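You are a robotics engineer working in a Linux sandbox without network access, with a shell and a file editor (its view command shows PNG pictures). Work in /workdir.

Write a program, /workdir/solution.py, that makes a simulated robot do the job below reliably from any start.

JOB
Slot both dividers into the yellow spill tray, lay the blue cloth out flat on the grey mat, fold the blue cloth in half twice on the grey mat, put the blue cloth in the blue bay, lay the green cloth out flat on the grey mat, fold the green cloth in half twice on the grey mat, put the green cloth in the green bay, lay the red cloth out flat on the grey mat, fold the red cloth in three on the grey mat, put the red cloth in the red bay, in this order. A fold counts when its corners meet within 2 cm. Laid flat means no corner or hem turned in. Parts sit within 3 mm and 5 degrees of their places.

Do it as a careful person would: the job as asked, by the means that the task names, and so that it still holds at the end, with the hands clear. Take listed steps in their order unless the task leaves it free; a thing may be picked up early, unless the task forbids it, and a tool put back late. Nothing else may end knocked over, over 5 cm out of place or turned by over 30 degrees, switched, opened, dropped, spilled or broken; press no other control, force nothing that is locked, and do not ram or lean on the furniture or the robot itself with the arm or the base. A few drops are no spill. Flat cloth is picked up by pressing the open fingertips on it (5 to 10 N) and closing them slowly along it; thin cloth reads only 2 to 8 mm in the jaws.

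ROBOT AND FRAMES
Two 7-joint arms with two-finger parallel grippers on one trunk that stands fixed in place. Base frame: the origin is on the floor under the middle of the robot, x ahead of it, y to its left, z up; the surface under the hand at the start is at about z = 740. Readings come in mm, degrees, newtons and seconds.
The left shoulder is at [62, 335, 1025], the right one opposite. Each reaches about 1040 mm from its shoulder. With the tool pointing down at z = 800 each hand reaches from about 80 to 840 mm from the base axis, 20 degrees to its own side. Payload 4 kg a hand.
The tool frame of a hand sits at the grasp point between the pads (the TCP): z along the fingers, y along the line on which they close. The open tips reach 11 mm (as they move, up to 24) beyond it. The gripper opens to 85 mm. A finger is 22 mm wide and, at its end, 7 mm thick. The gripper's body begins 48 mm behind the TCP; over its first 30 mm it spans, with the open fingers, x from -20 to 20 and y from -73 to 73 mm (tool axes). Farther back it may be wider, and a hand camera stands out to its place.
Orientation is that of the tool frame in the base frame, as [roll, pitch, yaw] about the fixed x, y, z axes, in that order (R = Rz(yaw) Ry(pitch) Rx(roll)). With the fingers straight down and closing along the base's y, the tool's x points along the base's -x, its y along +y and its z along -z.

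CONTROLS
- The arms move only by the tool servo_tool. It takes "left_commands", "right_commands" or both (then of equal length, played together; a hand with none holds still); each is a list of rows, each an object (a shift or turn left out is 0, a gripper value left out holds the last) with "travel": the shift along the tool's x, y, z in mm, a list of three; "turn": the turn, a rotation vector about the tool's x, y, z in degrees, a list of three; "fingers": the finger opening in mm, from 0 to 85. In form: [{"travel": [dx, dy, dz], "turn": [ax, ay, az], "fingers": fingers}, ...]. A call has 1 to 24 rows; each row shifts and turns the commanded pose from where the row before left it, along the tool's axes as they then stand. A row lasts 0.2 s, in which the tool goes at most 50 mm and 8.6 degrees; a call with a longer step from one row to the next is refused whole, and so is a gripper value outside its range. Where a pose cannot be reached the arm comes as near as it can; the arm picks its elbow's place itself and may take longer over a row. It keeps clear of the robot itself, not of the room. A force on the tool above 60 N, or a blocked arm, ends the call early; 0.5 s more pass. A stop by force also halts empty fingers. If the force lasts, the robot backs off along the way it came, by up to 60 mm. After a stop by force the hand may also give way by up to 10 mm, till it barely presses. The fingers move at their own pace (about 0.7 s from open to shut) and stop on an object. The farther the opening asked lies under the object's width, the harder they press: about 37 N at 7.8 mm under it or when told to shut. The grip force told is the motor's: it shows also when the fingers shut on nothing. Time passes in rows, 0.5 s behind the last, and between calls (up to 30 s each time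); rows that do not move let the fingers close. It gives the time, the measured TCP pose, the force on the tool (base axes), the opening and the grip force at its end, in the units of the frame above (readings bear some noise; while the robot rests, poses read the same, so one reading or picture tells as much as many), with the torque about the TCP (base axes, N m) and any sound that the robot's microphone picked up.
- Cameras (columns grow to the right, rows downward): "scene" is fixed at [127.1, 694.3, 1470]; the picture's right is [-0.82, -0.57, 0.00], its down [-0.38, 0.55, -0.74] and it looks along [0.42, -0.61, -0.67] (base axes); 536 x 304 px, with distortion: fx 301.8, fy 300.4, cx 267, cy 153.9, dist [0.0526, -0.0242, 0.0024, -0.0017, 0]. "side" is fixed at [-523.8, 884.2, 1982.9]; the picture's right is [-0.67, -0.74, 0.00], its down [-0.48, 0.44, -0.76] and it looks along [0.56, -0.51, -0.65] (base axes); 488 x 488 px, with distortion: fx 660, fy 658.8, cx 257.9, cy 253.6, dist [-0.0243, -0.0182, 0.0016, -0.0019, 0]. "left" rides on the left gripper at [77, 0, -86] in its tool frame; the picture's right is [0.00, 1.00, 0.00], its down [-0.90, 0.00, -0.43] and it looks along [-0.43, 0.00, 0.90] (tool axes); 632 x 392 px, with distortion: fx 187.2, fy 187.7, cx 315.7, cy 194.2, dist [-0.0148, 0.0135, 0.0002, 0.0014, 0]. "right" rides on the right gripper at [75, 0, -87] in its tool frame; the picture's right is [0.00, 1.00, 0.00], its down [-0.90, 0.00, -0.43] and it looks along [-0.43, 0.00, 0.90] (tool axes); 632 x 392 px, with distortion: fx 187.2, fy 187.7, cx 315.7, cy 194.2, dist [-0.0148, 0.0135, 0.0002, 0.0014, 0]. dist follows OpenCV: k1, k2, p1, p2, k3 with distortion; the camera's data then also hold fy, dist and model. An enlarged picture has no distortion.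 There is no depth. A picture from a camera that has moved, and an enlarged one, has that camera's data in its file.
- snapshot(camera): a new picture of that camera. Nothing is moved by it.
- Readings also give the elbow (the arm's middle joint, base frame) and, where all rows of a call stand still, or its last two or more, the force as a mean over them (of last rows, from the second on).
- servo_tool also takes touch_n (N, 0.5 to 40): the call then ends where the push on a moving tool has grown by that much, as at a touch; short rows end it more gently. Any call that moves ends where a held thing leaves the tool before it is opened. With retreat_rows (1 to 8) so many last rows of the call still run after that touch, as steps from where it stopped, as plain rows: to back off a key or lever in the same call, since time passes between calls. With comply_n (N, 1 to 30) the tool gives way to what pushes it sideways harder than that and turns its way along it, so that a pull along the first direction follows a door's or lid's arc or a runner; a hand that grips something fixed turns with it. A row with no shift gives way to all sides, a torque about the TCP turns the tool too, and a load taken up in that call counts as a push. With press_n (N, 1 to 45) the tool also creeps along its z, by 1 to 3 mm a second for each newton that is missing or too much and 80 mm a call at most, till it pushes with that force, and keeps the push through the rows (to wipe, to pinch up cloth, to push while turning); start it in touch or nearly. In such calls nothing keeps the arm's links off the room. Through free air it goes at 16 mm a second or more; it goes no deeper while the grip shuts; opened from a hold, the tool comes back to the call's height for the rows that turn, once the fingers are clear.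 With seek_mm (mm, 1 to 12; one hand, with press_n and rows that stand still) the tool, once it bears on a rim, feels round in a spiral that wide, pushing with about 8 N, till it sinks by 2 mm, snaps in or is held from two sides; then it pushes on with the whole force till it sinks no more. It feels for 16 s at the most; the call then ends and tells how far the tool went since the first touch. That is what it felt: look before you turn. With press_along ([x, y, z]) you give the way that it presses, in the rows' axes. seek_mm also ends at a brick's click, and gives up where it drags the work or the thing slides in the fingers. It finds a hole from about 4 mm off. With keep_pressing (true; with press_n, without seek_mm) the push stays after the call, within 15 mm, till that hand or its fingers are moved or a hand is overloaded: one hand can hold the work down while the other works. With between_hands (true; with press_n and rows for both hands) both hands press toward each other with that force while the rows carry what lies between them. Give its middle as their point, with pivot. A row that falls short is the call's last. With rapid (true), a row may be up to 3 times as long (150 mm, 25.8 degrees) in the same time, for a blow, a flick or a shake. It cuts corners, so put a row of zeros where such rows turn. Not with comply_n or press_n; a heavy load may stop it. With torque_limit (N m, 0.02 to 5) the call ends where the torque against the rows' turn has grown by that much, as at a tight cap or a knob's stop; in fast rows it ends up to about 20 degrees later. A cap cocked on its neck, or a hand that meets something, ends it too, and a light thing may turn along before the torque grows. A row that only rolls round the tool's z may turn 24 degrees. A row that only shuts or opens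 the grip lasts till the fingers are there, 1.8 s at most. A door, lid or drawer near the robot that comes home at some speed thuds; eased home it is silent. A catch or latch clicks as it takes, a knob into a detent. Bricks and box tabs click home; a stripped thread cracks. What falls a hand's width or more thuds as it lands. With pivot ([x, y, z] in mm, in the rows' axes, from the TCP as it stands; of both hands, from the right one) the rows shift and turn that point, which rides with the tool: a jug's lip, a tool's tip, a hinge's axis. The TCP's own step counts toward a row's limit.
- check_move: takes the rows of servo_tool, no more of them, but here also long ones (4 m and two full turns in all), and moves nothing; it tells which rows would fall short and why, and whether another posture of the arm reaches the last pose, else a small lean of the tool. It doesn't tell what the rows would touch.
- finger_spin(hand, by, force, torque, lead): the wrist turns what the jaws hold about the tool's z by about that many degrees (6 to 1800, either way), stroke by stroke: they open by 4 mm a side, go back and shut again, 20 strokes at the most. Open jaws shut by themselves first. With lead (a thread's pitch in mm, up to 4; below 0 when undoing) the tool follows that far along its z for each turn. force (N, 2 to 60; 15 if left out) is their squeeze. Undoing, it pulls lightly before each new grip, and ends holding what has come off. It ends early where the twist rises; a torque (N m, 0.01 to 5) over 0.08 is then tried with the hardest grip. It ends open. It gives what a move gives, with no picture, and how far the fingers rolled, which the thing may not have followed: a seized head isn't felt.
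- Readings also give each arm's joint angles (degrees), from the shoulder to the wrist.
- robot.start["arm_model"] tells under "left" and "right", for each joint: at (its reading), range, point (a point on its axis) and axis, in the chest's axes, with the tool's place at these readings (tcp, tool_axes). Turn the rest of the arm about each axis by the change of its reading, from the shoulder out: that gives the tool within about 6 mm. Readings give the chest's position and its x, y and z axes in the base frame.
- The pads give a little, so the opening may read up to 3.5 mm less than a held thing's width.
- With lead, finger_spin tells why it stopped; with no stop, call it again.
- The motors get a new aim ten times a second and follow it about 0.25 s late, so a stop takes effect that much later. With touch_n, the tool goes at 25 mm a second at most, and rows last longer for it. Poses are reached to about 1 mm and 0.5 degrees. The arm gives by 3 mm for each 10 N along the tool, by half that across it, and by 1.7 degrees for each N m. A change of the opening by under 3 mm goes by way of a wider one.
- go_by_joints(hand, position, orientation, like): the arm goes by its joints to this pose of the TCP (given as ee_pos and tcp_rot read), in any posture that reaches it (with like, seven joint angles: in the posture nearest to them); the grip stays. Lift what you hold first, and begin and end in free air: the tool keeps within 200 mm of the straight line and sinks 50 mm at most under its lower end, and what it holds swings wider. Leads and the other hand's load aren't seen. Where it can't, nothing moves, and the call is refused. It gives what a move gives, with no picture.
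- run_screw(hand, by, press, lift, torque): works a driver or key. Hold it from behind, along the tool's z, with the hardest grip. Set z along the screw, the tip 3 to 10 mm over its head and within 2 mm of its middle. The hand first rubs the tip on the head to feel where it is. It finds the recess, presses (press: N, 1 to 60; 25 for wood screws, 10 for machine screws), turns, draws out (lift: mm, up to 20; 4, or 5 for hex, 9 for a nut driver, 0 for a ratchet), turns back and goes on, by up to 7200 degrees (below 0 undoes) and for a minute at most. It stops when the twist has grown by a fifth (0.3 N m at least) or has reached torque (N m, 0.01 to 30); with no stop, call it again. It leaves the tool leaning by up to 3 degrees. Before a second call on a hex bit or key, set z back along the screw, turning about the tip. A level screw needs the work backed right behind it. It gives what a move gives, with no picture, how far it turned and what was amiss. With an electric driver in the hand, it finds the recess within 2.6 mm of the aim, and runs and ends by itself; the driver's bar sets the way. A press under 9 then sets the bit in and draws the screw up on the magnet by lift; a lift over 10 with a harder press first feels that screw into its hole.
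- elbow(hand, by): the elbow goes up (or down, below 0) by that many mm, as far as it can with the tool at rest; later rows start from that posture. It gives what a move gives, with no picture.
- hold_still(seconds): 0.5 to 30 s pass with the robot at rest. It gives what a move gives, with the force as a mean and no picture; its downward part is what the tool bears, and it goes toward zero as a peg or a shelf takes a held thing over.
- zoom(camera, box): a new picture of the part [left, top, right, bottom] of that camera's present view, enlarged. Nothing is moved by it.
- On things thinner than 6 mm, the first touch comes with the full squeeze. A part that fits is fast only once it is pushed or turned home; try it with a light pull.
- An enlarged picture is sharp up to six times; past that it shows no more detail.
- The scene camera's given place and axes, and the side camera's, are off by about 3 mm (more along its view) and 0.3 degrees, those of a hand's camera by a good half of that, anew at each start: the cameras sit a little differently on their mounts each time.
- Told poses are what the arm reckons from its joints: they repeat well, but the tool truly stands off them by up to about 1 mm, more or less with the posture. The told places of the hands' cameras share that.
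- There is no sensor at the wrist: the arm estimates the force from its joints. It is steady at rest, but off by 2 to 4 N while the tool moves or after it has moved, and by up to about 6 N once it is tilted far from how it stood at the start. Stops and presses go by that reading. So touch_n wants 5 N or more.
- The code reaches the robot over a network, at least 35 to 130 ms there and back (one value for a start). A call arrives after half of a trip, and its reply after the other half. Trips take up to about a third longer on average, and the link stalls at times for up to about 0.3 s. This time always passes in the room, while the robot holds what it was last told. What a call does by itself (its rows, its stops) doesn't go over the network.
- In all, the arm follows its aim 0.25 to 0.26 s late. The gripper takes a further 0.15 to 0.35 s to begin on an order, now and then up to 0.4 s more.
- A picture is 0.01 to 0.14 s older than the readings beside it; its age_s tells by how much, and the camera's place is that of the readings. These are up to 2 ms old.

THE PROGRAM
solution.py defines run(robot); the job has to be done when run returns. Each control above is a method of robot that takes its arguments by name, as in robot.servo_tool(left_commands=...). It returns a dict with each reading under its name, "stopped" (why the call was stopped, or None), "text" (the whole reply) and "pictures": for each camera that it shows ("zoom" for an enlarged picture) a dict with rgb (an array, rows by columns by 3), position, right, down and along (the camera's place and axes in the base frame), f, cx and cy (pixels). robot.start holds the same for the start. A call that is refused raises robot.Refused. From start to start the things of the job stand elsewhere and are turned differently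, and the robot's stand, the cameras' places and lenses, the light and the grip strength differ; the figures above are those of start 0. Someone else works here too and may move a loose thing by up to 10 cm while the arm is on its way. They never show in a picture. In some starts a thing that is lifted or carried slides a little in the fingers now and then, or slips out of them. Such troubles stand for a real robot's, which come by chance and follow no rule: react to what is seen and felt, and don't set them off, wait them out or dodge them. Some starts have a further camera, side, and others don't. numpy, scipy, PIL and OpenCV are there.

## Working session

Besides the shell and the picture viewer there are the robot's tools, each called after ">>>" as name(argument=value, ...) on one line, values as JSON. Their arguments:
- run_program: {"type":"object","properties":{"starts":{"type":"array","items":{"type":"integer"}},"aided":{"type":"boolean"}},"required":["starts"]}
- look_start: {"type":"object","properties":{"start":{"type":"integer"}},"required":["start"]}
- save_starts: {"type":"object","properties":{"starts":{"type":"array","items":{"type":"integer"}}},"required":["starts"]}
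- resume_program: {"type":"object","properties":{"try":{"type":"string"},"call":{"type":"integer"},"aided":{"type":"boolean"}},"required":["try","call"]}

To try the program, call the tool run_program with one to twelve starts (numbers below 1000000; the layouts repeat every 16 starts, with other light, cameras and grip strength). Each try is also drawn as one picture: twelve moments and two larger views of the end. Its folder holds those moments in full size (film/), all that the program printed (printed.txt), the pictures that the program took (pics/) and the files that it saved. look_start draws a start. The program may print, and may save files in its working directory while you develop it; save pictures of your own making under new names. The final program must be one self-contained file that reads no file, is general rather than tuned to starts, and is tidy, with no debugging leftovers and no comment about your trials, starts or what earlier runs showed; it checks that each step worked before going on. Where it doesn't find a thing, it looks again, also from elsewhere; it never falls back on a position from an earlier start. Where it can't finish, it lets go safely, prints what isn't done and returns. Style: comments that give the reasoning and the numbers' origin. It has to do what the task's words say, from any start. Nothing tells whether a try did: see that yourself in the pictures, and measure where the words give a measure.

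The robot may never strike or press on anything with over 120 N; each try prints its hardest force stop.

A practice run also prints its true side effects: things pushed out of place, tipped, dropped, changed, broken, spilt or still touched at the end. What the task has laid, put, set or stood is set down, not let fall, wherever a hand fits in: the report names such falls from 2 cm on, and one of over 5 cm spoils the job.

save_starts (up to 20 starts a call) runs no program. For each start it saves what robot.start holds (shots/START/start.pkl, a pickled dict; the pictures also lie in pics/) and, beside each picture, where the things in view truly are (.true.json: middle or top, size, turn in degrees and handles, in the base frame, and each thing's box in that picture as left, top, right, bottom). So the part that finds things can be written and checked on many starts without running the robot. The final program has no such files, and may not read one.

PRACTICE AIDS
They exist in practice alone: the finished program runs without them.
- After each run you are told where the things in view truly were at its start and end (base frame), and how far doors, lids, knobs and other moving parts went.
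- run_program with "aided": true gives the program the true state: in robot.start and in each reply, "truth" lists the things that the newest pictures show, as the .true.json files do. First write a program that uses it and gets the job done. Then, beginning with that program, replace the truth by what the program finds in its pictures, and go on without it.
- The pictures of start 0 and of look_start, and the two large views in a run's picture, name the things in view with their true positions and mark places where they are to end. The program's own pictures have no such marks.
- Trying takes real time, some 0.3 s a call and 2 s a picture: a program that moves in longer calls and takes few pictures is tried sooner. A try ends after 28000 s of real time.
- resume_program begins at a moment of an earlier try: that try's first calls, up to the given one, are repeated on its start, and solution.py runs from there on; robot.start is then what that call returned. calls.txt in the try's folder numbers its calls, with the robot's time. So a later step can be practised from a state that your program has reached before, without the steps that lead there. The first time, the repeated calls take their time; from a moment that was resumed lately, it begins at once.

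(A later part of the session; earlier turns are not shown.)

```bash
cd /workdir; sed -n 420,545p dev/d_cloth.py
```

```text
            return False
        self.carry(jobs, 25, 1, 6)
        # The page slides on the cloth below at the least touch, so one hand holds it while the other irons.
        for h, first in zip(order, (7, 11)):
            self.iron(h, jobs[h][1][first:first + 3])
        self.rig.move({h: (self.rig.pos(h) + 60 * UP, None) for h in jobs}, step=25)
        self.place = (c + d) / 2 - reach / 4 * ahead
        return True

    def iron(self, hand, poses):
        """The pinch has doubled the hem over. A finger sweeps it open from behind, and both press it flat and stay on it."""
        rig = self.rig
        self.withdraw([hand], P['open2'])
        rig.move({hand: poses[:2]}, fingers=25)
        rig.move({hand: poses[2]}, step=8)
        rig.set_fingers([hand], *[25] * 6, press_n=5, keep_pressing=True)

    def open_out(self, shape, side):
        """Undo a fold: lift the top layer by its hem, which lies along the edge that faces `side`, and lay the cloth anew."""
        a, b = shape.edge(side)[:2]
        e = unit(b - a)
        grips = [pleat(p + 30 * normal(e), normal(e), 36) for p in (a + 20 * e, b - 20 * e)]
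        if abs(norm(b - a) - self.size[0]) < 20:
            self.lay(grips, norm(b - a) - 40, self.size[0])

    def is_halved(self, shape):
        return self.fits(shape, X, (252, 122), (266, 136))

    def is_quartered(self, shape):
        return self.fits(shape, X, (118, 118), (135, 135)) and shape.extent(X).sum() < 266 and shape.roughness(Y) < 0.1

    def fold_in_four(self, shape):
        half = self.size[0] / 2
        # For the second fold the hands stand close together. They do so best with the open edge's middle at (470, 40); farther to the right, at x = 555.
        best = vec(470, 40) if self.mat[1] > 5 else vec(555, self.mat[1])
        crease = np.clip(best, self.mat - (5, 24), self.mat + (130, 24)) - half * X
        if not self.drape([(0, *self.first_fold(shape, side, half, crease, -X)) for side in (X, Y, -Y)]):
            return None
        for _ in range(4):
            shape = self.look(170, 2.5)
            if not self.is_halved(shape):
                break
            if self.turn_over(shape, -Y, 4):
                shape = self.look(170, 6)
                if self.is_quartered(shape):
                    return shape
                top = shape.tips(X)[1]
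                self.drag_out(pleat(top + 35 * unit(shape.centre - top), unit(shape.centre - top)))
                return None
        self.open_out(shape, X)
        return None

    def fold_in_three(self, shape):
        """Like a letter: one third is laid in, and the other over it."""
        # The right hand cannot lean as the last move needs beyond y = 200, so the fold goes to the left only on a mat that lies far to the right.
        ways = ((20 * (self.mat[1] > 35), self.mat + 150 * Y, Y), (10, self.mat - 85 * Y, -Y))
        ends = [side for side in (X, -X, Y, -Y) if shape.extent(side)[0] < shape.extent(side)[1]]
        if not self.drape([(cost, *self.first_fold(shape, side, P['part'], *way)) for side in ends for cost, *way in ways]):
            return None
        for _ in range(4):
            shape = self.look(180, 1.5)
            if not self.fits(shape, Y, (250, 191), (267, 214)):
                break
            if self.turn_over(shape, -self.ahead, 3):
                shape = self.look(170, 4)
                if self.fits(shape, Y, (250, 92), (269, 113)):
                    return shape
                self.open_out(shape, self.ahead)
                break
        return None

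    # -- stowing

    def slide_in(self, shape):
        """The choices for drawing the packet by the middle of its crease over the tray's wall into the bay behind it."""
        room, (edge, e), depth = self.room, shape.middle_of_edge(-Y), shape.extent(-Y)[1]
        grip = hem_grip(edge, normal(e), pinned=True, bite=P['stow_bite'], lean_cost=1)
        (x, y), wall = room.labels[self.colour], TRAY[1] / 2
        end, swing = y - depth / 2 + 2 * PLEAT, wrap(room.tray[2] + 90 - heading(grip.inward))
        track = [(grip.point, 12, 0)] + [(room.in_tray(vec(x, y)), z, swing) for y, z in (
            (wall + 130, 14), (wall + 45, 40), (wall + 10, 52), (wall - 40, 52), (end - 6, 42), (end - 6, 20), (end, 12))]
        return [(0, {'right': (grip, track)}, None)]

    def lower_in(self, shape):
        """The choices for lifting the strip by one end and trailing it along its bay, the same side up."""
        choices, bay = [], self.room.in_tray(self.room.labels[self.colour])
        for side, way in itertools.product((X, -X), (1, -1)):
            (edge, e), length, ahead = shape.middle_of_edge(side), shape.extent(side)[1], way * along(self.room.tray[2])
            inward = normal(e)
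            grip = hem_grip(edge, inward, pinned=True, bite=P['stow_bite'], lean_cost=3)
            hang, floor, swing = length - 2 * PLEAT, FLOOR - MAT_TOP, wrap(heading(ahead) - heading(-inward))
            end, tail = bay + (length / 2 - 2 * PLEAT + 5) * ahead, bay - (length / 2 + 8) * ahead
            track = [(grip.point + 0.3 * hang * inward, 0.7 * hang, 0), (grip.point + 0.8 * hang * inward, hang + 65, 0),
                     (tail, hang + 65, swing), (tail, floor + hang + 5, swing)]
            track += [(end - hang * s * ahead, floor + 8 + hang * z, swing) for s, z in ((0.75, 0.85), (0.3, 0.4), (0, 0))]
            choices.append((0.1 * abs(swing), {'right': (grip, track)}, None))
        return choices

    def deliver(self, choices):
        plan = self.plan(choices)
        if plan is None or not self.pinch(plan[0]):
            return False
        self.carry(plan[0], 25)
        self.rig.set_fingers(plan[0], 30)
        self.rig.move({'right': (self.rig.pos('right') + 90 * UP, None)}, step=30)
        return True

    def seen_in_bay(self):
        rig, room = self.rig, self.room
        centre = vec(room.in_tray(room.labels[self.colour]), FLOOR + 6)
        room.present('right', rig.view_pose('right', centre, 360, 0))
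        return find_cloth(rig.close_up('right', ring(centre, 170, FLOOR)), self.colour, centre, self.mat)

    def put_away(self):
        square = self.size[0] == self.size[1]
        for _ in range(P['tries']):
            shape = (self.fold_in_four if square else self.fold_in_three)(self.lay_flat())
            for _ in range(3 * bool(shape)):
                if self.deliver((self.slide_in if square else self.lower_in)(shape)):
                    return self.seen_in_bay()
                shape = self.look(170, 5)
        raise Trouble('the %s cloth is not folded' % self.colour)
```

```bash
cd /workdir; cat dev/c_room.py dev/b_cloth_see.py
```

```text
# ---------------------------------------------------------------- the workplace

class Room:
    """Where the mat, the tray and its bays are, and how the hands go about above them."""

    def __init__(self, rig):
        self.rig = rig
        self.mat = self.tray = None
        self.labels = {}

    # -- going about

    def park(self, hand):
        """Beside the mat, out of the other hand's way and view."""
        middle = 0 if self.mat is None else self.mat[1]
        return vec(420, middle + (340 if hand == 'left' else -380), TABLE + 220), hand_down(0)

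    def posture(self, hand, pose):
        """The arm's posture at a pose in easy reach, or None; also if the hand's knuckles or camera would touch the tray."""
        parts = pose[0] + np.array([[0, 58, -58], [0, -58, -58], [100, 0, -95]]) @ pose[1].T
        if (self.over_tray(parts[:, :2], 14) & (parts[:, 2] < RIM + 20)).any():
            return None
        return self.rig.chain[hand].posture(*pose)

    def travel(self, poses, fingers=None):
        """Go to the poses through free air; a hand with none is parked."""
        rig = self.rig
        poses = {h: poses.get(h) or self.park(h) for h in HANDS}
        ways = {h: [pose] for h, pose in poses.items()}
        # From a straight or overturned wrist, the elbow would swing far out on the way.
        for h in HANDS:
            if rig.reply[h + '_joint angles'][5] < 8:
                rig.move({h: (vec(rig.pos(h)[:2], max(rig.pos(h)[2], TABLE + 180)), None)})
                rig.reset_posture(h, *self.park(h))
        # Hands that are close together part before they turn, and turn before they come together.
        for end in ({h: (rig.pos(h), rig.rot(h)) for h in HANDS}, poses):
            between = (end['left'][0] - end['right'][0])[:2]
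            if norm(between) < 200:
                for h, side in zip(HANDS, (1, -1)):
                    pos, rot = end[h]
                    places = [pos + vec(side * (a * unit(between) + b * Y), 20) for a, b in ((50, 50), (25, 70), (0, 70), (0, 0))]
                    ways[h].insert(-1, (next((p for p in places if rig.reaches(h, p, rot)), pos), rot))
        return rig.move(ways, fingers=fingers)

    def present(self, hand, pose):
        """Bring the hand's camera to a view. The elbows wander as the arms work, and are put back up here."""
        poses = {h: pose if h == hand else self.park(h) for h in HANDS}
        self.travel(poses)
        for h in HANDS:
            if abs(self.rig.reply[h + '_joint angles'][2]) > 25:
                self.rig.reset_posture(h, *poses[h])

    def approach(self, poses, fingers):
        """Come down on the poses from above. Tells whether the hands got there."""
        rig = self.rig
        self.travel({h: (vec(pos[:2], max(pos[2], TABLE + 96)), rot) for h, (pos, rot) in poses.items()}, fingers)
        if any(norm((rig.pos(h) - pos)[:2]) > 8 for h, (pos, _) in poses.items()):
            return False
        rig.move(poses)
        return all(norm((rig.pos(h) - pos)[:2]) < 8 for h, (pos, _) in poses.items())

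    # -- looking about

    def search(self, spot, near):
        """What spot(picture) finds in the wide views over the table, beginning at `near`; one by one."""
        views = [vec(x, y) for x in (420, 600, 790) for y in (-250, 230)]
        for point in [vec(near)] + sorted(views, key=lambda p: norm(p - near)):
            hand = 'left' if point[1] > -60 else 'right'
            try:
                self.present(hand, self.rig.view_pose(hand, vec(point, TABLE), 450, 0))
            except Trouble:
                continue
            found = spot(self.rig.wide_view(hand))
            if found is not None:
                yield found

    def view_mat(self, place, side):
        self.present('left', self.rig.view_pose('left', vec(place[:2], MAT_TOP), 400, side))
        return spot_mat(self.rig.close_up('left', ring(place, 215, MAT_TOP)))

    def find_mat(self):
        """Two opposite views give the mat's true place, and so the error of the camera that is to measure the cloths."""
        rig = self.rig
        for place in self.search(spot_mat, vec(self.tray[0], self.tray[1] + TRAY[1])):
            first, second = (self.view_mat(place, rig.outward('left', place) + side) for side in (-90, 90))
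            if first is not None and second is not None and norm(first - second) < 20:
                self.mat = (first + second)[:2] / 2
                rig.trim['left'] = rig.rot('left').T @ (vec(self.mat, MAT_TOP) - second)
                return
        raise Trouble('the mat is not to be seen')

    def view_tray(self, place, side):
        """A picture of the whole tray from above, and the tray's place by it (None if it isn't there)."""
        rig = self.rig
        self.present('right', rig.view_pose('right', vec(place[:2], RIM), 360, side))
        pic = rig.close_up('right', block(place, vec(TRAY + 24, 0), RIM))
        guess = spot_tray(pic)
        place, share = fit_tray(pic, place if guess is None else guess)
        return pic, place[:3] if share > 0.7 else None

    def find_tray(self):
        """The camera sits a mm or two off its told place, which cancels between two opposite views.
        Returns the last picture and the tray's place as that shows it."""
        known = [] if self.tray is None else [self.tray]
        for place in itertools.chain(known, self.search(spot_tray, known[0][:2] if known else vec(450, -250))):
            first = self.view_tray(place, -90)[1]
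            if first is not None:
                pic, second = self.view_tray(first, 90)
                if second is not None and norm(first - second) < 12:
                    self.tray = (first + second) / 2
                    return pic, second
        raise Trouble('the tray is not to be seen')

    def read_labels(self, pic, seen):
        """Each bay has a label of its colour in its middle."""
        plan = Plan(pic, seen[:2] - TRAY / 2, seen[:2] + TRAY / 2, FLOOR, 1.)
        for colour in CLOTHS:
            points = largest_patch(plan, ndimage.binary_fill_holes(plan.map(colour_strength(pic['rgb'], colour)) > 0.42), 1000)
            if points is None:
                raise Trouble('the %s bay is not to be seen' % colour)
            self.labels[colour] = (points.mean(0) - seen[:2]) @ turn_about(UP, seen[2])[:2, :2]

    def in_tray(self, offset, tray=None):
        tray = self.tray if tray is None else tray
        return tray[:2] + turn_about(UP, tray[2])[:2, :2] @ offset

    def over_tray(self, xy, margin=4):
        return (np.abs((xy - self.tray[:2]) @ turn_about(UP, self.tray[2])[:2, :2]) < TRAY / 2 + margin).all(-1)

    def survey(self):
        for h in HANDS:
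            self.rig.reset_posture(h, *self.park(h))
        self.read_labels(*self.find_tray())
        self.find_mat()


# ---------------------------------------------------------------- seeing cloth

def tints(rgb):
    """Log colour ratios red/green and blue/green, with the cast of the white and grey surfaces taken out."""
    logs = np.log(cv2.GaussianBlur(rgb.astype(np.float32), (0, 0), 0.7) + 6)
    ratios = np.stack([logs[..., 0] - logs[..., 1], logs[..., 2] - logs[..., 1]], -1)
    plain = (np.abs(ratios) < 0.3).all(-1) & (rgb[..., 1] > 60) & (rgb.max(-1) < 250)
    return ratios - (np.median(ratios[plain], axis=0) if plain.sum() > 100 else 0)


def colour_strength(rgb, colour):
    """How strongly each pixel shows the colour: near 0 on table and mat, near 1 on the thing."""
    red, blue = np.moveaxis(tints(rgb), -1, 0)
    if colour == 'blue':
        return np.minimum((blue - red) / 1.1, np.minimum(-red / 0.45, blue / 0.25))
    if colour == 'green':
        return np.minimum(-red / 0.6, -blue / 0.35)
    if colour == 'red':
        return np.minimum(red / 0.85, (red + 2 * blue) / 0.6)
    return np.minimum(-blue / 0.8, (red + 0.3) / 0.3) * (red < -blue)


def resample(points, spacing):
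    closed = np.vstack([points, points[:1]])
    run = vec(0, np.cumsum(np.linalg.norm(np.diff(closed, axis=0), axis=1)))
    at = np.linspace(0, run[-1], max(int(run[-1] / spacing), 8), endpoint=False)
    return np.stack([np.interp(at, run, closed[:, k]) for k in (0, 1)], -1)


def fit_line(points):
    """Middle, direction (first point to last) and greatest deviation of the best line."""
    middle = points.mean(0)
    direction = np.linalg.svd(points - middle, full_matrices=False)[2][0]
    direction = direction * np.sign(direction @ (points[-1] - points[0]) + 1e-9)
    return middle, direction, np.abs((points - middle) @ normal(direction)).max()


def crossing(p, u, q, v):
    return p + u * ((q - p) @ normal(v)) / (u @ normal(v) + 1e-12)


class Shape:
    """A cloth's outline on the table: points 1 mm apart, counter-clockwise seen from above."""

    def __init__(self, plan, mask, mat):
        self.plan, self.mask = plan, mask
        contour = max(cv2.findContours(mask.astype(np.uint8), cv2.RETR_EXTERNAL, cv2.CHAIN_APPROX_NONE)[0], key=len)
        points = ndimage.gaussian_filter1d(plan.to_mm(contour[:, 0]), 1.2, axis=0, mode='wrap')
        area = cv2.contourArea(points.astype(np.float32), True)
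        self.outline = resample(points if area > 0 else points[::-1], 1.)
        self.area = abs(area)
        self.centre = plan.xy[mask].mean(0)
        tangent = np.roll(self.outline, -6, 0) - np.roll(self.outline, 6, 0)
        self.inward = np.stack([-tangent[:, 1], tangent[:, 0]], -1) / (np.linalg.norm(tangent, axis=1)[:, None] + 1e-9)
        self.shadow = self._shadow(mat)
        self.whole = plan.seen[ndimage.binary_dilation(mask, iterations=3)].all()
        self.corners = self._corners()
        self.quad = self._quad()
        self.sides = np.linalg.norm(np.roll(self.quad, -1, 0) - self.quad, axis=1)
        self.missing = np.linalg.norm(self.outline - self.quad[:, None], axis=2).min(1)

    def brightness(self, grid):
        return sample(self.plan.pic, np.dstack([grid, np.full(grid.shape[:2], self.plan.z)]))[0].astype(float).sum(-1) + 1

    def _shadow(self, mat):
        """How much darker the ground is just beside the outline than 15 mm out. A single layer
        lying flat casts next to no shadow; a fold stands some mm high and does."""
        off_mat = (np.abs(self.plan.xy - mat[:2]) - MAT / 2).max(-1)
        grey = self.plan.rgb.astype(float).sum(-1) + 1
        free = self.plan.seen & (ndimage.distance_transform_edt(~self.mask) * self.plan.cell > 12)
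        inside, outside = (grey[free & (np.abs(off_mat - d) < 4)] for d in (-9, 9))
        darker = np.median(inside) / np.median(outside) if min(len(inside), len(outside)) > 200 else 1.
        grid = self.outline[:, None] - vec(2.5, 3.5, 4.5, 14, 16, 18)[:, None] * self.inward[:, None]
        off_mat = (np.abs(grid - mat[:2]) - MAT / 2).max(-1)
        grey = self.brightness(grid) / np.where(off_mat < 0, darker, 1)
        shadow = 1 - grey[:, :3].mean(1) / np.median(grey[:, 3:], axis=1)
        # At the mat's border the ground's own brightness is in doubt.
        shadow[(np.abs(off_mat[:, [1, 4]]) < 4).any(1)] = 0.04
        return ndimage.median_filter(shadow, 21, mode='wrap')

    def span(self, index, start, end):
        return np.arange(index + start, index + end, np.sign(end - start)) % len(self.outline)

    def bend(self, reach):
        before, after = self.outline - np.roll(self.outline, reach, 0), np.roll(self.outline, -reach, 0) - self.outline
        return np.degrees(np.arctan2(before[:, 0] * after[:, 1] - before[:, 1] * after[:, 0], (before * after).sum(1)))

    def _corners(self):
        """The outline's convex corners. The cloth's own are sharp right angles that cast no shadow;
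        where a fold meets a hem, one side has a shadow or the angle is another."""
        bend = self.bend(8)
        turning = bend + self.bend(4)
        found = []
        for i in np.flatnonzero((turning == ndimage.maximum_filter1d(turning, 21, mode='wrap')) & (bend > 28)):
            (p, u, _), (q, v, _) = (fit_line(self.outline[self.span(i, 3 * w, 22 * w)]) for w in (-1, 1))
            tip = crossing(p, u, q, v)
            if norm(tip - self.outline[i]) > 12:
                tip = self.outline[i]
            angle = np.degrees(np.arccos(np.clip(u @ v, -1, 1)))
            blunt = np.linalg.norm(self.outline[self.span(i, -6, 7)] - tip, axis=1).min()
            shadow = max(self.shadow[(i + 17 * w) % len(bend)] for w in (-1, 1))
            hems = {}
            for w in (-1, 1):
                way = self.span(i, 12 * w, 330 * w)
                ends = (np.abs(bend[way]) > 24) | (self.shadow[way] > 0.16)
                hems[w] = 12 + int(np.argmax(ends) if ends.any() else len(way))
            doubt = max(abs(angle - 91) / 12, shadow / 0.1, blunt / 2.5, 22 / min(hems.values()))
            found.append(dict(index=i, tip=tip, sides={-1: u, 1: v}, angle=angle, hems=hems, doubt=doubt))
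        return found

    def straights(self):
        """The nearly straight stretches of the outline, as (first index, length, the inner angles at both ends)."""
        count, found = len(self.outline), []
        for start, end in itertools.permutations([c['index'] for c in self.corners], 2):
            length = (end - start) % count
            if 130 < length < count / 2:
                _, direction, bow = fit_line(self.outline[self.span(start, 12, length - 12)])
                beyond = (self.outline[(start - 45) % count] - self.outline[start], self.outline[(end + 45) % count] - self.outline[end])
                if bow < 9 and norm(self.outline[end] - self.outline[start]) > length - 14:
                    found.append((start, length, [abs(wrap(heading(v) - heading(w * direction))) for v, w in zip(beyond, (1, -1))]))
        return found

    def _quad(self):
        """The four-sided figure that the middle parts of the outline's sides span, counter-clockwise."""
        quad = cv2.boxPoints(cv2.minAreaRect(self.outline.astype(np.float32))).astype(float)
        quad = quad if cv2.contourArea(quad.astype(np.float32), True) > 0 else quad[::-1]
        lines = []
        for a, b in zip(quad, np.roll(quad, -1, 0)):
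            run, depth = (self.outline - a) @ unit(b - a) / norm(b - a), (self.outline - a) @ normal(unit(b - a))
            points = self.outline[(np.abs(run - 0.5) < 0.38) & (depth < 30) & (self.inward @ normal(unit(b - a)) > 0.7)]
            if len(points) < 20:
                return quad
            line = cv2.fitLine(points.astype(np.float32), cv2.DIST_HUBER, 1., 0.01, 0.01)[:, 0].astype(float)
            lines.append((line[2:], line[:2]))
        return np.array([crossing(*lines[k - 1], *lines[k]) for k in range(4)])

    def edge(self, direction):
        """The quad's corners, beginning with the two of the side that faces this way."""
        return np.roll(self.quad, -int(np.argmax((self.quad + np.roll(self.quad, -1, 0)) @ direction)), 0)

    def nearest(self, point):
        return self.outline[np.linalg.norm(self.outline - point, axis=1).argmin()]

    def tips(self, direction):
        """Like edge, but the outline's own outermost points toward those corners."""
        a, b, c, d = self.edge(direction)
        u, v = unit(b + c - a - d), unit(c + d - a - b)
        return [self.outline[(self.outline @ way).argmax()] for way in (-u - v, u - v, u + v, v - u)]

    def roughness(self, direction):
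        """The greatest contrast of fine detail on the top, leaving out the rims and the hem that faces this way."""
        a, b, c, d = self.edge(direction)
        u = np.linspace(12 / norm(b - a), 1 - 12 / norm(b - a), 100)[:, None, None]
        v = np.linspace(38 / norm(d - a), 1 - 22 / norm(d - a), 80)[:, None]
        light = ndimage.gaussian_filter(np.log(self.brightness((a + u * (b - a)) * (1 - v) + (d + u * (c - d)) * v)), 1)
        return np.percentile(np.abs(light - ndimage.gaussian_filter(light, 6)), 99.5)

    def middle_of_edge(self, direction):
        """The middle of the outline's side that faces this way, and its counter-clockwise direction."""
        a, b = self.edge(direction)[:2]
        middle, e = (a + b) / 2, unit(b - a)
        run, depth = (self.outline - middle) @ e, (self.outline - middle) @ normal(e)
        near = (np.abs(run) < 38) & (np.abs(depth) < 30)
        return middle + normal(e) * (np.median(depth[near]) if near.any() else 0), e

    def extent(self, direction):
        """How far the outline spans along the side that faces this way, and square to it."""
        a, b = self.edge(direction)[:2]
        return np.ptp(self.outline @ np.column_stack([unit(b - a), normal(unit(b - a))]), axis=0)


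def find_cloth(pic, colour, centre, mat, keep_out=None):
    """The largest patch of the colour round the centre, or None. keep_out masks places by their xy."""
    plan = Plan(pic, centre[:2] - 300, centre[:2] + 300, centre[2], 0.5)
    mask = (plan.map(colour_strength(pic['rgb'], colour)) > 0.42) & plan.seen
    if keep_out is not None:
        mask &= ~keep_out(plan.xy)
    mask = cv2.morphologyEx(mask.astype(np.uint8), cv2.MORPH_CLOSE, np.ones((5, 5)))
    labels, count = ndimage.label(ndimage.binary_fill_holes(mask))
    if not count:
        return None
    sizes = np.bincount(labels.ravel())[1:] * plan.cell ** 2
    # Even a tight heap covers a tenth of the cloth's area.
    return Shape(plan, labels == sizes.argmax() + 1, mat) if sizes.max() > 6000 else None
```

```bash
cd /workdir; cat dev/dbg.py dev/xlib.py dev/xroom.py dev/x18.py dev/x26.py dev/x16.py dev/ops.py dev/rel.py dev/show.py
```

```text
# ======== DEV ONLY
import pickle, time, os, re, traceback, glob, json
np.set_printoptions(precision=1, suppress=True, linewidth=200)
TRUTH = {}; T0 = time.time(); NPIC = [0]; TAG = ['']
LOG = open('log.txt', 'w')
def log(*a):
    print('%4.0f' % (time.time() - T0), *a, file=LOG, flush=True)
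_call = Rig.call
def call(self, control, **kw):
    r = _call(self, control, **kw)
    self.n = getattr(self, 'n', 0) + 1
    for t in r.get('truth') or []: TRUTH[t['name']] = t
    ex = [l for l in r['text'].split('\n') if not l.startswith(('left_', 'right_', 'chest', 'time_s', 'taken', 'stops so')) and 'joints allow' not in l and 'of its own' not in l and 'hardest press' not in l]
    if control in ('zoom', 'snapshot'):
        pic = list(r['pictures'].values())[0]
        pickle.dump(dict(pic=pic, truth=r.get('truth'), tag=TAG[0], reply={k: v for k, v in self.reply.items() if k not in ('pictures', 'text', 'truth')}), open('p%03d.pkl' % self.n, 'wb'))
        log('#%d' % self.n, control, kw['camera'], TAG[0])
    else:
        hs = [h for h in HANDS if h + '_commands' in kw or kw.get('hand') == h]
        log('#%d' % self.n, 't=%.1f' % r['time_s'], {k: v for k, v in kw.items() if 'commands' not in k and k not in ('position', 'orientation', 'like')} or '', *['%s p=%s F=%s gap=%s q=%s' % (h[0].upper(), self.pos(h), self.force(h), self.gap(h), np.round(r[h + '_joint angles']).astype(int)) for h in hs], ('!! ' + ' | '.join(ex)) if ex else '')
    return r
Rig.call = call
def dev_start(robot):
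    if 'arm_model' not in robot.start:
        log('resumed', list(robot.start))
    for t in robot.start.get('truth') or []: TRUTH[t['name']] = t
    log(os.getcwd())
def tc(c): return np.array(TRUTH[c + ' cloth']['own_corners'], float)
def grasp_pose(rig, h, xy, closing, z, prefer=None):
    out = rig.outward(h, xy)
    prefer = out if prefer is None else prefer
    side = prefer + wrap(closing + 90 - prefer, 180)
    for lean in (0, 6, 12, 18, 24, 30):
        rot = hand_down(side, lean, out)
        pos = vec(xy, z) - 24 * rot[:, 2]
        if rig.reaches(h, pos, rot): return pos, rot
    raise Trouble('reach')
def pinch(rig, spec, width=40, force=7, prefer={}, z=741, lean=None):
    G = {h: grasp_pose(rig, h, xy, c, z, prefer.get(h)) for h, (xy, c) in spec.items()}
    if lean:
        G = {h: (p + 24 * r[:, 2] - 24 * (tipped(*lean) @ r)[:, 2] + [0, 0, 11 * np.sin(np.radians(abs(lean[0])))], tipped(*lean) @ r) for h, (p, r) in G.items()}
    rig.move({h: [(vec(p[:2], max(830, min(rig.pos(h)[2], 880))), r), (p + [0, 0, 2], r)] for h, (p, r) in G.items()}, fingers=width)
    rig.set_fingers(spec, *[width] * 6, press_n=force)
    rig.play({h: [{'fingers': 0., 'travel': [0, 0, .01]}] + [{'travel': [0, 0, .01]}] * 4 for h in spec}, press_n=force)
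def look(rig, c, X, half=190, h='left'):
    o = 'right' if h == 'left' else 'left'
    rig.move({h: rig.view_pose(h, X, 400, 0), o: (vec(X[0], X[1] - 280 * (1 if o == 'right' else -1), 930), hand_down(0))}, fingers=85)
    p = rig.close_up(h, ring(X, half, 741)); K = tc(c); log(c, K.tolist(), TRUTH[c + ' cloth']['lies_open'], TRUTH[c + ' cloth']['top_z'], 'edges', np.linalg.norm(K - np.roll(K, 1, 0), axis=1))
    return p
def intool(rig, c, hs):
    K = tc(c)
    log('   corner in tool', *['%s %s' % (h, rig.rot(h).T @ (K[np.argmin(np.linalg.norm(K - rig.pos(h), axis=1))] - rig.pos(h))) for h in hs])
def startno(): return int(re.findall(r'\d+', os.getcwd())[-1])
def state(c, shape=None):
    K = tc(c); log('STATE', TRUTH[c + ' cloth']['lies_open'], TRUTH[c + ' cloth']['top_z'], 'edges', np.linalg.norm(K - np.roll(K, 1, 0), axis=1).round(), 'diag', round(norm(K[0] - K[2])), round(norm(K[1] - K[3])), K.astype(int).tolist())
    if shape: log('SEEN', round(shape.area), shape.sides.round(), shape.missing.round(), shape.quad.round().astype(int).tolist(), 'EXT', shape.extent(X).round())
def op(s):
    TAG[0] = s; log('OP', s)
def make_rig(robot):
    dev_start(robot)
    if robot.start['time_s'] < 0.5: return Rig(robot)
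    class S: pass
    s = S(); s.start = pickle.load(open('/workdir/shots/%d/start.pkl' % int(re.findall(r'start(\d+)', os.getcwd())[-1]), 'rb'))
    rig = Rig(s); rig.robot, rig.reply = robot, robot.start
    for f in glob.glob('/workdir/shots/%d/pics/*.true.json' % int(re.findall(r'start(\d+)', os.getcwd())[-1])):
        for t in json.load(open(f))['things']: TRUTH.setdefault(t['name'], t)
    return rig
def variant():
    n = 0
    while True:
        try: os.close(os.open('/tmp/var%d' % n, os.O_CREAT | os.O_EXCL)); return n
        except FileExistsError: n += 1

SIZES = CLOTHS
def hook(cls, name, before=None, after=None):
    f = getattr(cls, name)
    def g(self, *a, **k):
        if before: before(self, *a, **k)
        r = f(self, *a, **k)
        if after: after(self, r, *a, **k)
        return r
    setattr(cls, name, g)
hook(Cloth, 'look', after=lambda s, r, *a, **k: state(s.colour, r))
hook(Cloth, 'plan', after=lambda s, r, *a: log('PLAN', r and [(h, round(np.degrees(np.arccos(min(-p[0][1][2, 2], 1))))) for h, (g, p) in r[0].items()], r and [round(np.degrees(np.arccos(min(-p[-1][1][2, 2], 1)))) for h, (g, p) in r[0].items()]))
hook(Cloth, 'lay', before=lambda s, g, d, hem: op('lay%d%s%s' % (d, 'W' if hem else '', 'T' if g[0].width == 34 else '')))
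hook(Cloth, 'drag_out', before=lambda s, *a: op('single'))
hook(Cloth, 'drape', before=lambda s, ch: op('foldA' if len(ch) > 1 else 'foldB'))
hook(Cloth, 'turn_over', before=lambda s, *a: op('foldC'))
hook(Cloth, 'deliver', before=lambda s, *a: op('stow'))
hook(Cloth, 'seen_in_bay', after=lambda s, r: (state(s.colour, r), log('BAY', (tc(s.colour)[:, :2] - TRUTH[s.colour + ' bay']['top'][:2]).astype(int).tolist(), true('spill tray'))))
hook(Cloth, 'carry', after=lambda s, r, jobs, *a: intool(s.rig, s.colour, list(jobs)))

def peek(rig, name, point=None, radius=150, hands=()):
    """dev pictures: scene zoom round a point, and zooms of the fingertips"""
    old = TAG[0]; TAG[0] = name
    if point is not None:
        cam = SCENE[0]; uv = project(cam, np.vstack([ring(point, radius, point[2] - 40), ring(point, radius * .6, point[2] + 60)]))
        c = (uv.min(0) + uv.max(0)) / 2; hh = max(np.ptp(uv[:, 1]) / 2, np.ptp(uv[:, 0]) / 2 / 1.76); half = vec(hh * 1.76, hh)
        c = np.clip(c, half, vec(cam['rgb'].shape[1::-1]) - half)
        rig.call('zoom', camera='scene', box=np.round(vec(c - half, c + half)).astype(int).tolist())
    for h in hands:
        p = rig.pos(h) + 20 * rig.rot(h)[:, 2]
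        rig.close_up(h, np.array([p + 55 * s * a for s in (1, -1) for a in rig.rot(h).T[:2]]))
    TAG[0] = old
SCENE = [None]
_mk = make_rig
def make_rig(robot):
    rig = _mk(robot)
    st = robot.start if robot.start['time_s'] < 0.5 else pickle.load(open('/workdir/shots/%d/start.pkl' % (int(re.findall(r'start(\d+)', os.getcwd())[-1])), 'rb'))
    SCENE[0] = st['pictures']['scene']
    return rig

def profile(rig, room, point, toward, hand='left', radius=75, elev=22, dist=190, tag='prof'):
    """dev: low view looking along the heading `toward`; fingers below the view"""
    for el in (elev, elev + 8, elev + 16, elev + 24):
        d = vec(np.cos(np.radians(el)) * along(toward), -np.sin(np.radians(el)))
        for up in (0, 10, 20):
            rot = hand_down(toward + 180, 90 - el - 25 + up, toward) if up < 100 else None
            pos = point - dist * d - rot @ rig.mount[hand]['position']
            if rig.reaches(hand, pos, rot) and pos[2] > 775:
                rig.move({hand: [(pos + 80 * UP, rot), (pos, rot)]}, fingers=85)
                old = TAG[0]; TAG[0] = tag
                rig.close_up(hand, np.array([point + s * vec(radius * normal(along(toward)), 15) for s in (1, -1)])); TAG[0] = old
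                rig.move({hand: (pos + 100 * UP, None)})
                return
    log('no profile')
def side_pose(rig, hand, point, toward, el=28, dist=300):
    for e in (el, el + 8, el + 16, el + 24):
        d = vec(np.cos(np.radians(e)) * along(toward), -np.sin(np.radians(e)))
        for up in (5, -5, -15):
            for flip in (0, 180):
                rot = hand_down(toward + flip, 90 - e + (up if flip == 0 else -25 - up), toward)
                pos = point - dist * d - rot @ rig.mount[hand]['position']
                if rig.reaches(hand, pos, rot) and pos[2] > 790: return pos, rot
    raise Trouble('no side pose')
def shot(rig, hand, point, radius, tag):
    old = TAG[0]; TAG[0] = tag
    rig.close_up(hand, np.vstack([ring(point, radius, 741), point + 60 * UP])); TAG[0] = old

CUR = ['blue']
_call2 = Rig.call
def call3(self, control, **kw):
    r = _call2(self, control, **kw)
    if control == 'servo_tool' and CUR[0] and CUR[0] + ' cloth' in TRUTH: log('   K', tc(CUR[0]).astype(int).tolist())
    return r
Rig.call = call3
def profiles(rig, room, s, views, tag):
    """dev: low views of the lying cloth from the left/right"""
    for hand, toward in views:
        pts = s.outline; edge = pts[(pts @ along(toward)).argmin()]
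        point = vec(s.centre + along(toward) * ((edge - s.centre) @ along(toward)), 748)
        try: pose = side_pose(rig, hand, point, toward, el=22, dist=280)
        except Trouble: continue
        room.travel({hand: (pose[0] + 60 * UP, pose[1])}, {hand: 85}); rig.move({hand: pose})
        old = TAG[0]; TAG[0] = tag; r = np.ptp(pts @ normal(along(toward))) / 2 + 8
        rig.close_up(hand, np.array([point + k * vec(r * normal(along(toward)), 15) for k in (1, -1)])); TAG[0] = old
        rig.move({hand: (pose[0] + 100 * UP, None)})
PEEK = ['fold[234]', (1, -5, -2)]
def _pk(s, r, jobs, *a):
    pass
    if re.match(PEEK[0], TAG[0]) and len(a) > 1 and a[1] in PEEK[1]: peek(s.rig, 'ph%d' % a[1], hands=list(jobs))
hook(Cloth, 'carry', after=_pk)
hook(Cloth, 'stretch', after=lambda s, r, jobs, most: log('STRETCH', round(r), round(most), [round(norm(s.rig.force(h))) for h in jobs]))
hook(Cloth, 'pinch', after=lambda s, r, jobs, *a: log('PINCH', [s.rig.gap(h) for h in jobs] if r else 'miss', [round(np.linalg.norm(K0[0][:, :2] - g.point, axis=1).min()) for g, _ in jobs.values()], [int(np.linalg.norm(K0[0][:, :2] - g.point, axis=1).argmin()) for g, _ in jobs.values()]), before=lambda s, jobs, *a: K0.__setitem__(0, tc(s.colour)))
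K0 = [None]; LIMIT = [1e9]
def _lim(s, *a):
    if s.rig.reply['time_s'] > LIMIT[0]: raise Trouble('time')
hook(Cloth, 'offers', before=_lim)
hook(Cloth, 'plan', before=lambda s, *a: K0.append(time.process_time()), after=lambda s, *a: (time.process_time() - K0[-1] > 1) and log('SLOWPLAN', time.process_time() - K0[-1]))

hook(Cloth, 'carry', before=lambda s, jobs, *a: (len(a) == 2 and a[1] in (-4, -1) and a[0] > 20 or a == (25, 7, 11)) and log('REGRIP', [s.rig.gap(h) for h in jobs]))
hook(Cloth, 'work_jaws', after=lambda s, r, jobs, *a: log('GAPS', [s.rig.gap(h) for h in jobs]))
hook(Cloth, 'withdraw', before=lambda s, jobs, *a: log('ENDGAP', [s.rig.gap(h) for h in jobs]))
PEEK[0] = 'none'
hook(Cloth, 'shows_at', after=lambda s, r, h, p: log('BARE', r, p), before=lambda s, *a: TAG.__setitem__(0, 'bare'))
hook(Cloth, 'shows_at', after=lambda s, r, h, p: TAG.__setitem__(0, 'foldC'))
hook(Cloth, 'is_quartered', after=lambda s, r, sh: log('QUART', r, sh.extent(X), round(sh.area / sh.extent(X).prod(), 2), round(sh.roughness(Y), 3)))
hook(Cloth, 'fits', after=lambda s, r, sh, side, *a: log('FITS', r, sh.extent(side), round(sh.area / sh.extent(side).prod(), 2)))
def run(robot):
    rig = make_rig(robot); room = Room(rig); CUR[0] = None; n = startno()
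    op('survey'); room.survey(); LIMIT[0] = 230
    c = list(CLOTHS)[n % 3]
    op('begin ' + c); C = Cloth(rig, room, c); CUR[0] = c
    try: C.put_away()
    except Trouble as e: log('!! TROUBLE', e)
    room.travel({})
def quick_room(rig, reset=True):
    room = Room(rig); room.mat = vec(TRUTH['grey mat']['top'][:2]); room.tray = vec(room.mat + (30, -350), 0)
    room.labels = {'blue': vec(-85, 67), 'green': vec(85, 67), 'red': vec(0, -83)}
    for h in HANDS * reset: rig.reset_posture(h, *room.park(h))
    return room
def far(s, jobs): return [max(jobs, key=lambda h: s.rig.pos(h)[0])]
hook(Cloth, 'carry', after=lambda s, r, jobs, *a: TAG[0] == 'foldC' and peek(s.rig, 'turned' if a[0] == 25 else 'swept', hands=far(s, jobs)), before=lambda s, jobs, *a: TAG[0] == 'foldC' and a[0] == 8 and peek(s.rig, 'behind', hands=far(s, jobs)))
hook(Cloth, 'iron', after=lambda s, r, jobs, *a: peek(s.rig, 'ironed', hands=far(s, jobs)))
def run(robot):
    rig = make_rig(robot); room = quick_room(rig); CUR[0] = None; n = startno()
    LIMIT[0] = 100
    P['shut'] = (25, 17)[n % 2]
    c = 'blue'
    op('begin ' + c); C = Cloth(rig, room, c); CUR[0] = c; C.place = vec(TRUTH[c + ' cloth']['centre'][:2])
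    try:
        s = C.fold_in_four(C.lay_flat())
        if s: profiles(rig, room, s, [('left', -90)], 'side'); C.deliver(C.slide_in(s)); C.seen_in_bay()
    except Trouble as e: log('!! TROUBLE', e)
def run(robot):
    rig = make_rig(robot); room = Room(rig); CUR[0] = None
    try:
        op('survey'); room.survey(); log('DIV trim', rig.trim['left'])
        for d in dividers(rig, room): d.slot_in()
        log('DIV DONE')
    except Trouble as e: log('DIV TROUBLE', e); print(e); return
    for c in CLOTHS:
        if rig.reply['time_s'] > 800: break
        op('begin ' + c); C = Cloth(rig, room, c); CUR[0] = c
        try: C.put_away()
        except Trouble as e: log('!! TROUBLE', e); print(e); break
    room.travel({})
import sys,re,json,numpy as np
# one line per start, one field per operation
for d in sys.argv[1:]:
    t=open(d+'/log.txt').read(); print('\n==',d.split('/')[-1],re.findall(r't=([\d.]+)',t)[-1:],end=' ')
    for blk in t.split(' OP ')[1:]:
        name=blk.split('\n')[0]
        if name.startswith(('survey','locate','take','gauge','insert')): continue
        plan=re.findall(r'PLAN (.*)',blk)
        if plan and plan[-1]=="None" and not name.startswith(('fold','stow')) and 'STATE' not in blk: continue
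        sq=lambda x: re.sub(r'[\[\] ]','',x)
        gaps=[sq(g)+('@'+sq(k)+':'+sq(dd) if name.startswith(('lay','single')) else '') for g,dd,k in re.findall(r'PINCH (miss|\[.*?\]) (\[.*?\]) (\[.*?\])',blk)]+['s'+x for x in re.findall(r'STRETCH (\d+)',blk)]+['r'+sq(x) for x in re.findall(r'REGRIP (.*)',blk)]
        st=re.findall(r'STATE (\S+) (\S+) .*(\[\[.*\]\])',blk); seen=re.findall(r'SEEN (\d+) (\[.*?\]) (\[.*?\]).*EXT (\[.*?\])',blk)
        pl=''.join(h[0].upper()+n for h,n in re.findall(r"'(\w+)', (\d+)",plan[-1])) or 'NOPLAN' if plan else ''
        out=[name,pl,*gaps,'>']; nums=lambda x: re.sub(r'[\[\].]','',x).split()
        if st:
            K=np.array(json.loads(st[0][2])); out+=[st[0][0]]
            D=np.sort(np.linalg.norm(K[:,None,:2]-K[:,:2],axis=2)[np.triu_indices(4,1)]).round().astype(int); D3=np.sort(np.linalg.norm(K[:,None]-K,axis=2)[np.triu_indices(4,1)]).round().astype(int)
            if float(st[0][0])>.9 or name.startswith(('fold','stow')): out+=['z',*(K[:,2]-741)]
            if name.startswith(('fold','stow')): out+=['d',*(D[:4] if D[-1]>150 else [D[-1],'3d',D3[-1]])]
            if seen and float(st[0][0])>.85: out+=['|',*nums(seen[0][1]),'m',*nums(seen[0][2])]
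            elif seen and name.startswith(('fold','stow')): out+=['| e',*nums(seen[0][3])]
        print('\n  ' if not name.startswith('begin') else '',*out,*['!'+re.sub(r'stopped in row \d+ |the ','',x)[:40] for x in re.findall(r'!! (.*)',blk) if 'held thing' not in x and 'as much as' not in x and 'hardest' not in x],end=';')
print()
import sys,re,json,numpy as np
# rel.py regex rundirs: corners relative to the lowest corner after each call of the op
for d in sys.argv[2:]:
    for blk in open(d+'/log.txt').read().split(' OP ')[1:]:
        if not re.match(sys.argv[1],blk): continue
        print('==',d,blk.split('\n')[0]); last=None; call=''
        for l in blk.split('\n'):
            if re.match(r' *\d+ #',l): call=' '.join(re.findall(r'#\d+|press_n|p=\[.*?\]|gap=\S+',l)); call=re.sub(r'\.\d*','',re.sub(r' +',' ',call))
            m=re.search(r' K (\[.*)',l)
            if m:
                K=np.array(json.loads(m.group(1)))-[0,0,741]
                if last is None or np.abs(K-last).max()>1: print(call[:75].ljust(60),K[0].tolist(),'|',*[(k-K[0]*[1,1,0]).tolist() for k in K[1:]])
                last=K
import sys,pickle,glob,os; sys.path.insert(0,'/workdir/dev')
from a_core import *
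# usage: show.py cols size files...   (map view: far = up, left = left)
cols,size=int(sys.argv[1]),int(sys.argv[2]); ims=[]
for f in sys.argv[3:]:
    D=pickle.load(open(f,'rb')); p=D['pic']
    if os.environ.get('RAW'):
        im=p['rgb'][...,::-1].copy()
        if p['down'][2]>.7: im=im[::-1,::-1].copy()
        im=cv2.resize(im,(size,size*392//632),interpolation=cv2.INTER_AREA)
    else:
        H,W=p['rgb'].shape[:2]
        ray=p['along']+p['right']*(W/2-p['cx'])/p['f']+p['down']*(H/2-p['cy'])/p['f']
        t=(741-p['position'][2])/ray[2]; c=p['position']+t*ray; half=float(os.environ.get('HALF',0)) or abs(t)*H/p['f']/2*1.05
        pl=Plan(p,c[:2]-half,c[:2]+half,742,2*half/size)
        im=np.ascontiguousarray((pl.rgb*pl.seen[...,None])[:size,:size].transpose(1,0,2)[::-1,::-1,::-1])
        for t in D.get('truth') or []:
            if 'own_corners' in t:
                for k,X in enumerate(np.array(t['own_corners'],float)):
                    X=p['position']+(X-p['position'])*(742-p['position'][2])/(X[2]-p['position'][2])
                    u=pl.to_px(X); q=(int(size-1-u[1]),int(size-1-u[0]))
                    cv2.circle(im,q,6,(0,255,255),1); cv2.putText(im,str(k),(q[0]+6,q[1]-6),0,.45,(0,255,255),1)
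    s=f.split('/')[-2].split('_')[-1][5:]+':'+f.split('/')[-1][1:-4]+' '+str(D.get('tag',''))
    cv2.putText(im,s,(3,14),0,0.45,(0,0,0),3);cv2.putText(im,s,(3,14),0,0.45,(255,255,255),1)
    ims.append(im)
H=max(i.shape[0] for i in ims);W=max(i.shape[1] for i in ims)
m=np.zeros(((len(ims)+cols-1)//cols*H,cols*W,3),np.uint8)
for k,i in enumerate(ims): m[k//cols*H:k//cols*H+i.shape[0],k%cols*W:k%cols*W+i.shape[1]]=i
cv2.imwrite('/tmp/m.png',m)
```

```bash
cd /workdir; python3 dev/ops.py runs/046_* | grep -v NOPLAN | grep -E "==|fold|stow" | cut -c1-170
```

```text
== 046_start0 ['321.3']  begin blue  > 0.36;
   foldA R0L0 2.3,2.3 > 0.51 z 12 8 1 3 d 34 35 225 243 | e 274 142;
   foldA R0L0 2.3,2.3 > 0.5 z 12 1 13 17 d 4 8 248 251 | e 263 129;
   foldC L5R24 3.6,4.4 > 0.26 z 10 1 5 5 d 14 3d 14 | e 130 133 !right hand out of reach, approached as f !right hand out of reach, approached as f !right hand out of rea
   stow R9 8.8 > 0.26 z 13 4 10 10 d 22 3d 23 | e 131 133;
== 046_start1 ['241.9']  begin green  > 0.27;
== 046_start10 ['347.6']  begin green  > 0.27;
   foldA R0L0 8.8,2.3 > 0.5 z 1 1 1 3 d 16 20 232 235 | e 263 132;
   foldC L17R5 2.1,2.9 > 0.24 z 19 17 1 3 d 123 3d 123 | e 132 137;
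   foldA R0L0 2.3,2.1 > 0.5 z 10 1 14 3 d 4 17 237 241 | e 262 131;
   foldC L5R24 2.1,4.4 > 0.26 z 30 1 9 16 d 23 3d 34 | e 128 132 !right hand out of reach, approached as f !right hand out of reach, approached as f !right hand out of re
   stow R3 4.4 > 0.24 z 23 4 9 17 d 23 3d 29 | e 132 137;
== 046_start11 ['296.4']  begin red  > 0.25;
   foldA R0L0 2.3,2.6 > 0.67 z 1 8 14 22 d 99 113 247 254 | e 208 262;
   foldC L3R3 2.0,2.3 > 0.32 z 14 13 8 7 d 63 79 241 248 | e 110 267;
== 046_start2 ['290.4']  begin red  > 0.25;
   foldA R0L0 2.8,7.6 > 0.66 z 10 13 10 1 d 99 113 254 256 | e 203 261;
   foldC L3R3 2.4,2.4 > 0.32 z 13 13 3 23 d 62 72 250 253 | e 100 264;
== 046_start3 ['179.1']  begin blue  > 0.43;
   foldA R0L0 2.5,2.5 > 0.5 z 8 8 7 1 d 2 3 253 255 | e 260 131;
   foldC L5R24 2.9,4.0 > 0.26 z 4 5 15 1 d 13 3d 17 | e 130 133 !right hand out of reach, approached as f !right hand out of reach, approached as f !right hand out of rea
   stow R9 8.7 > 0.28 z 10 8 16 4 d 34 3d 35 | e 138 127;
== 046_start4 ['247.5']  begin green  > 0.25;
   foldA R0L0 2.9,2.9 > 0.5 z 19 11 6 17 d 3 6 252 253 | e 261 131;
   foldC L5R32 4.4,3.9 > 0.26 z 11 7 2 13 d 21 3d 21 | e 136 145 !right hand out of reach, approached as f !right hand out of reach, approached as f !right hand out of re
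== 046_start5 ['353.6']  begin red  > 0.26;
   foldA R8L0 2.8,4.1 > 0.65 z 18 18 15 1 d 110 119 240 250 | e 204 258;
   foldC L3R3 2.4,2.4 > 0.3 z 16 15 15 25 d 66 73 248 250 | e 98 262;
   stow R3 6.4 > 0.35 z 4 8 21 25 d 71 81 241 250 | e 111 255;
== 046_start6 ['256.3']  begin blue  > 0.41;
   foldA R0L0 3.2,3.5 > 0.5 z 3 2 16 14 d 15 20 235 250 | e 269 130;
== 046_start7 ['243.7']  begin green  > 0.27;
== 046_start8 ['262.9']  begin red  > 0.25;
== 046_start9 ['248.2']  begin blue  > 0.41;
   foldA R0L0 2.8,2.8 > 0.5 z 1 1 11 3 d 2 4 254 255 | e 263 130;
   foldC L5R24 2.1,5.2 > 0.27 z 1 16 11 1 d 6 11 14 150 | e 137 135 !right hand out of reach, approached as f !right hand out of reach, approached as f !right hand out of
```

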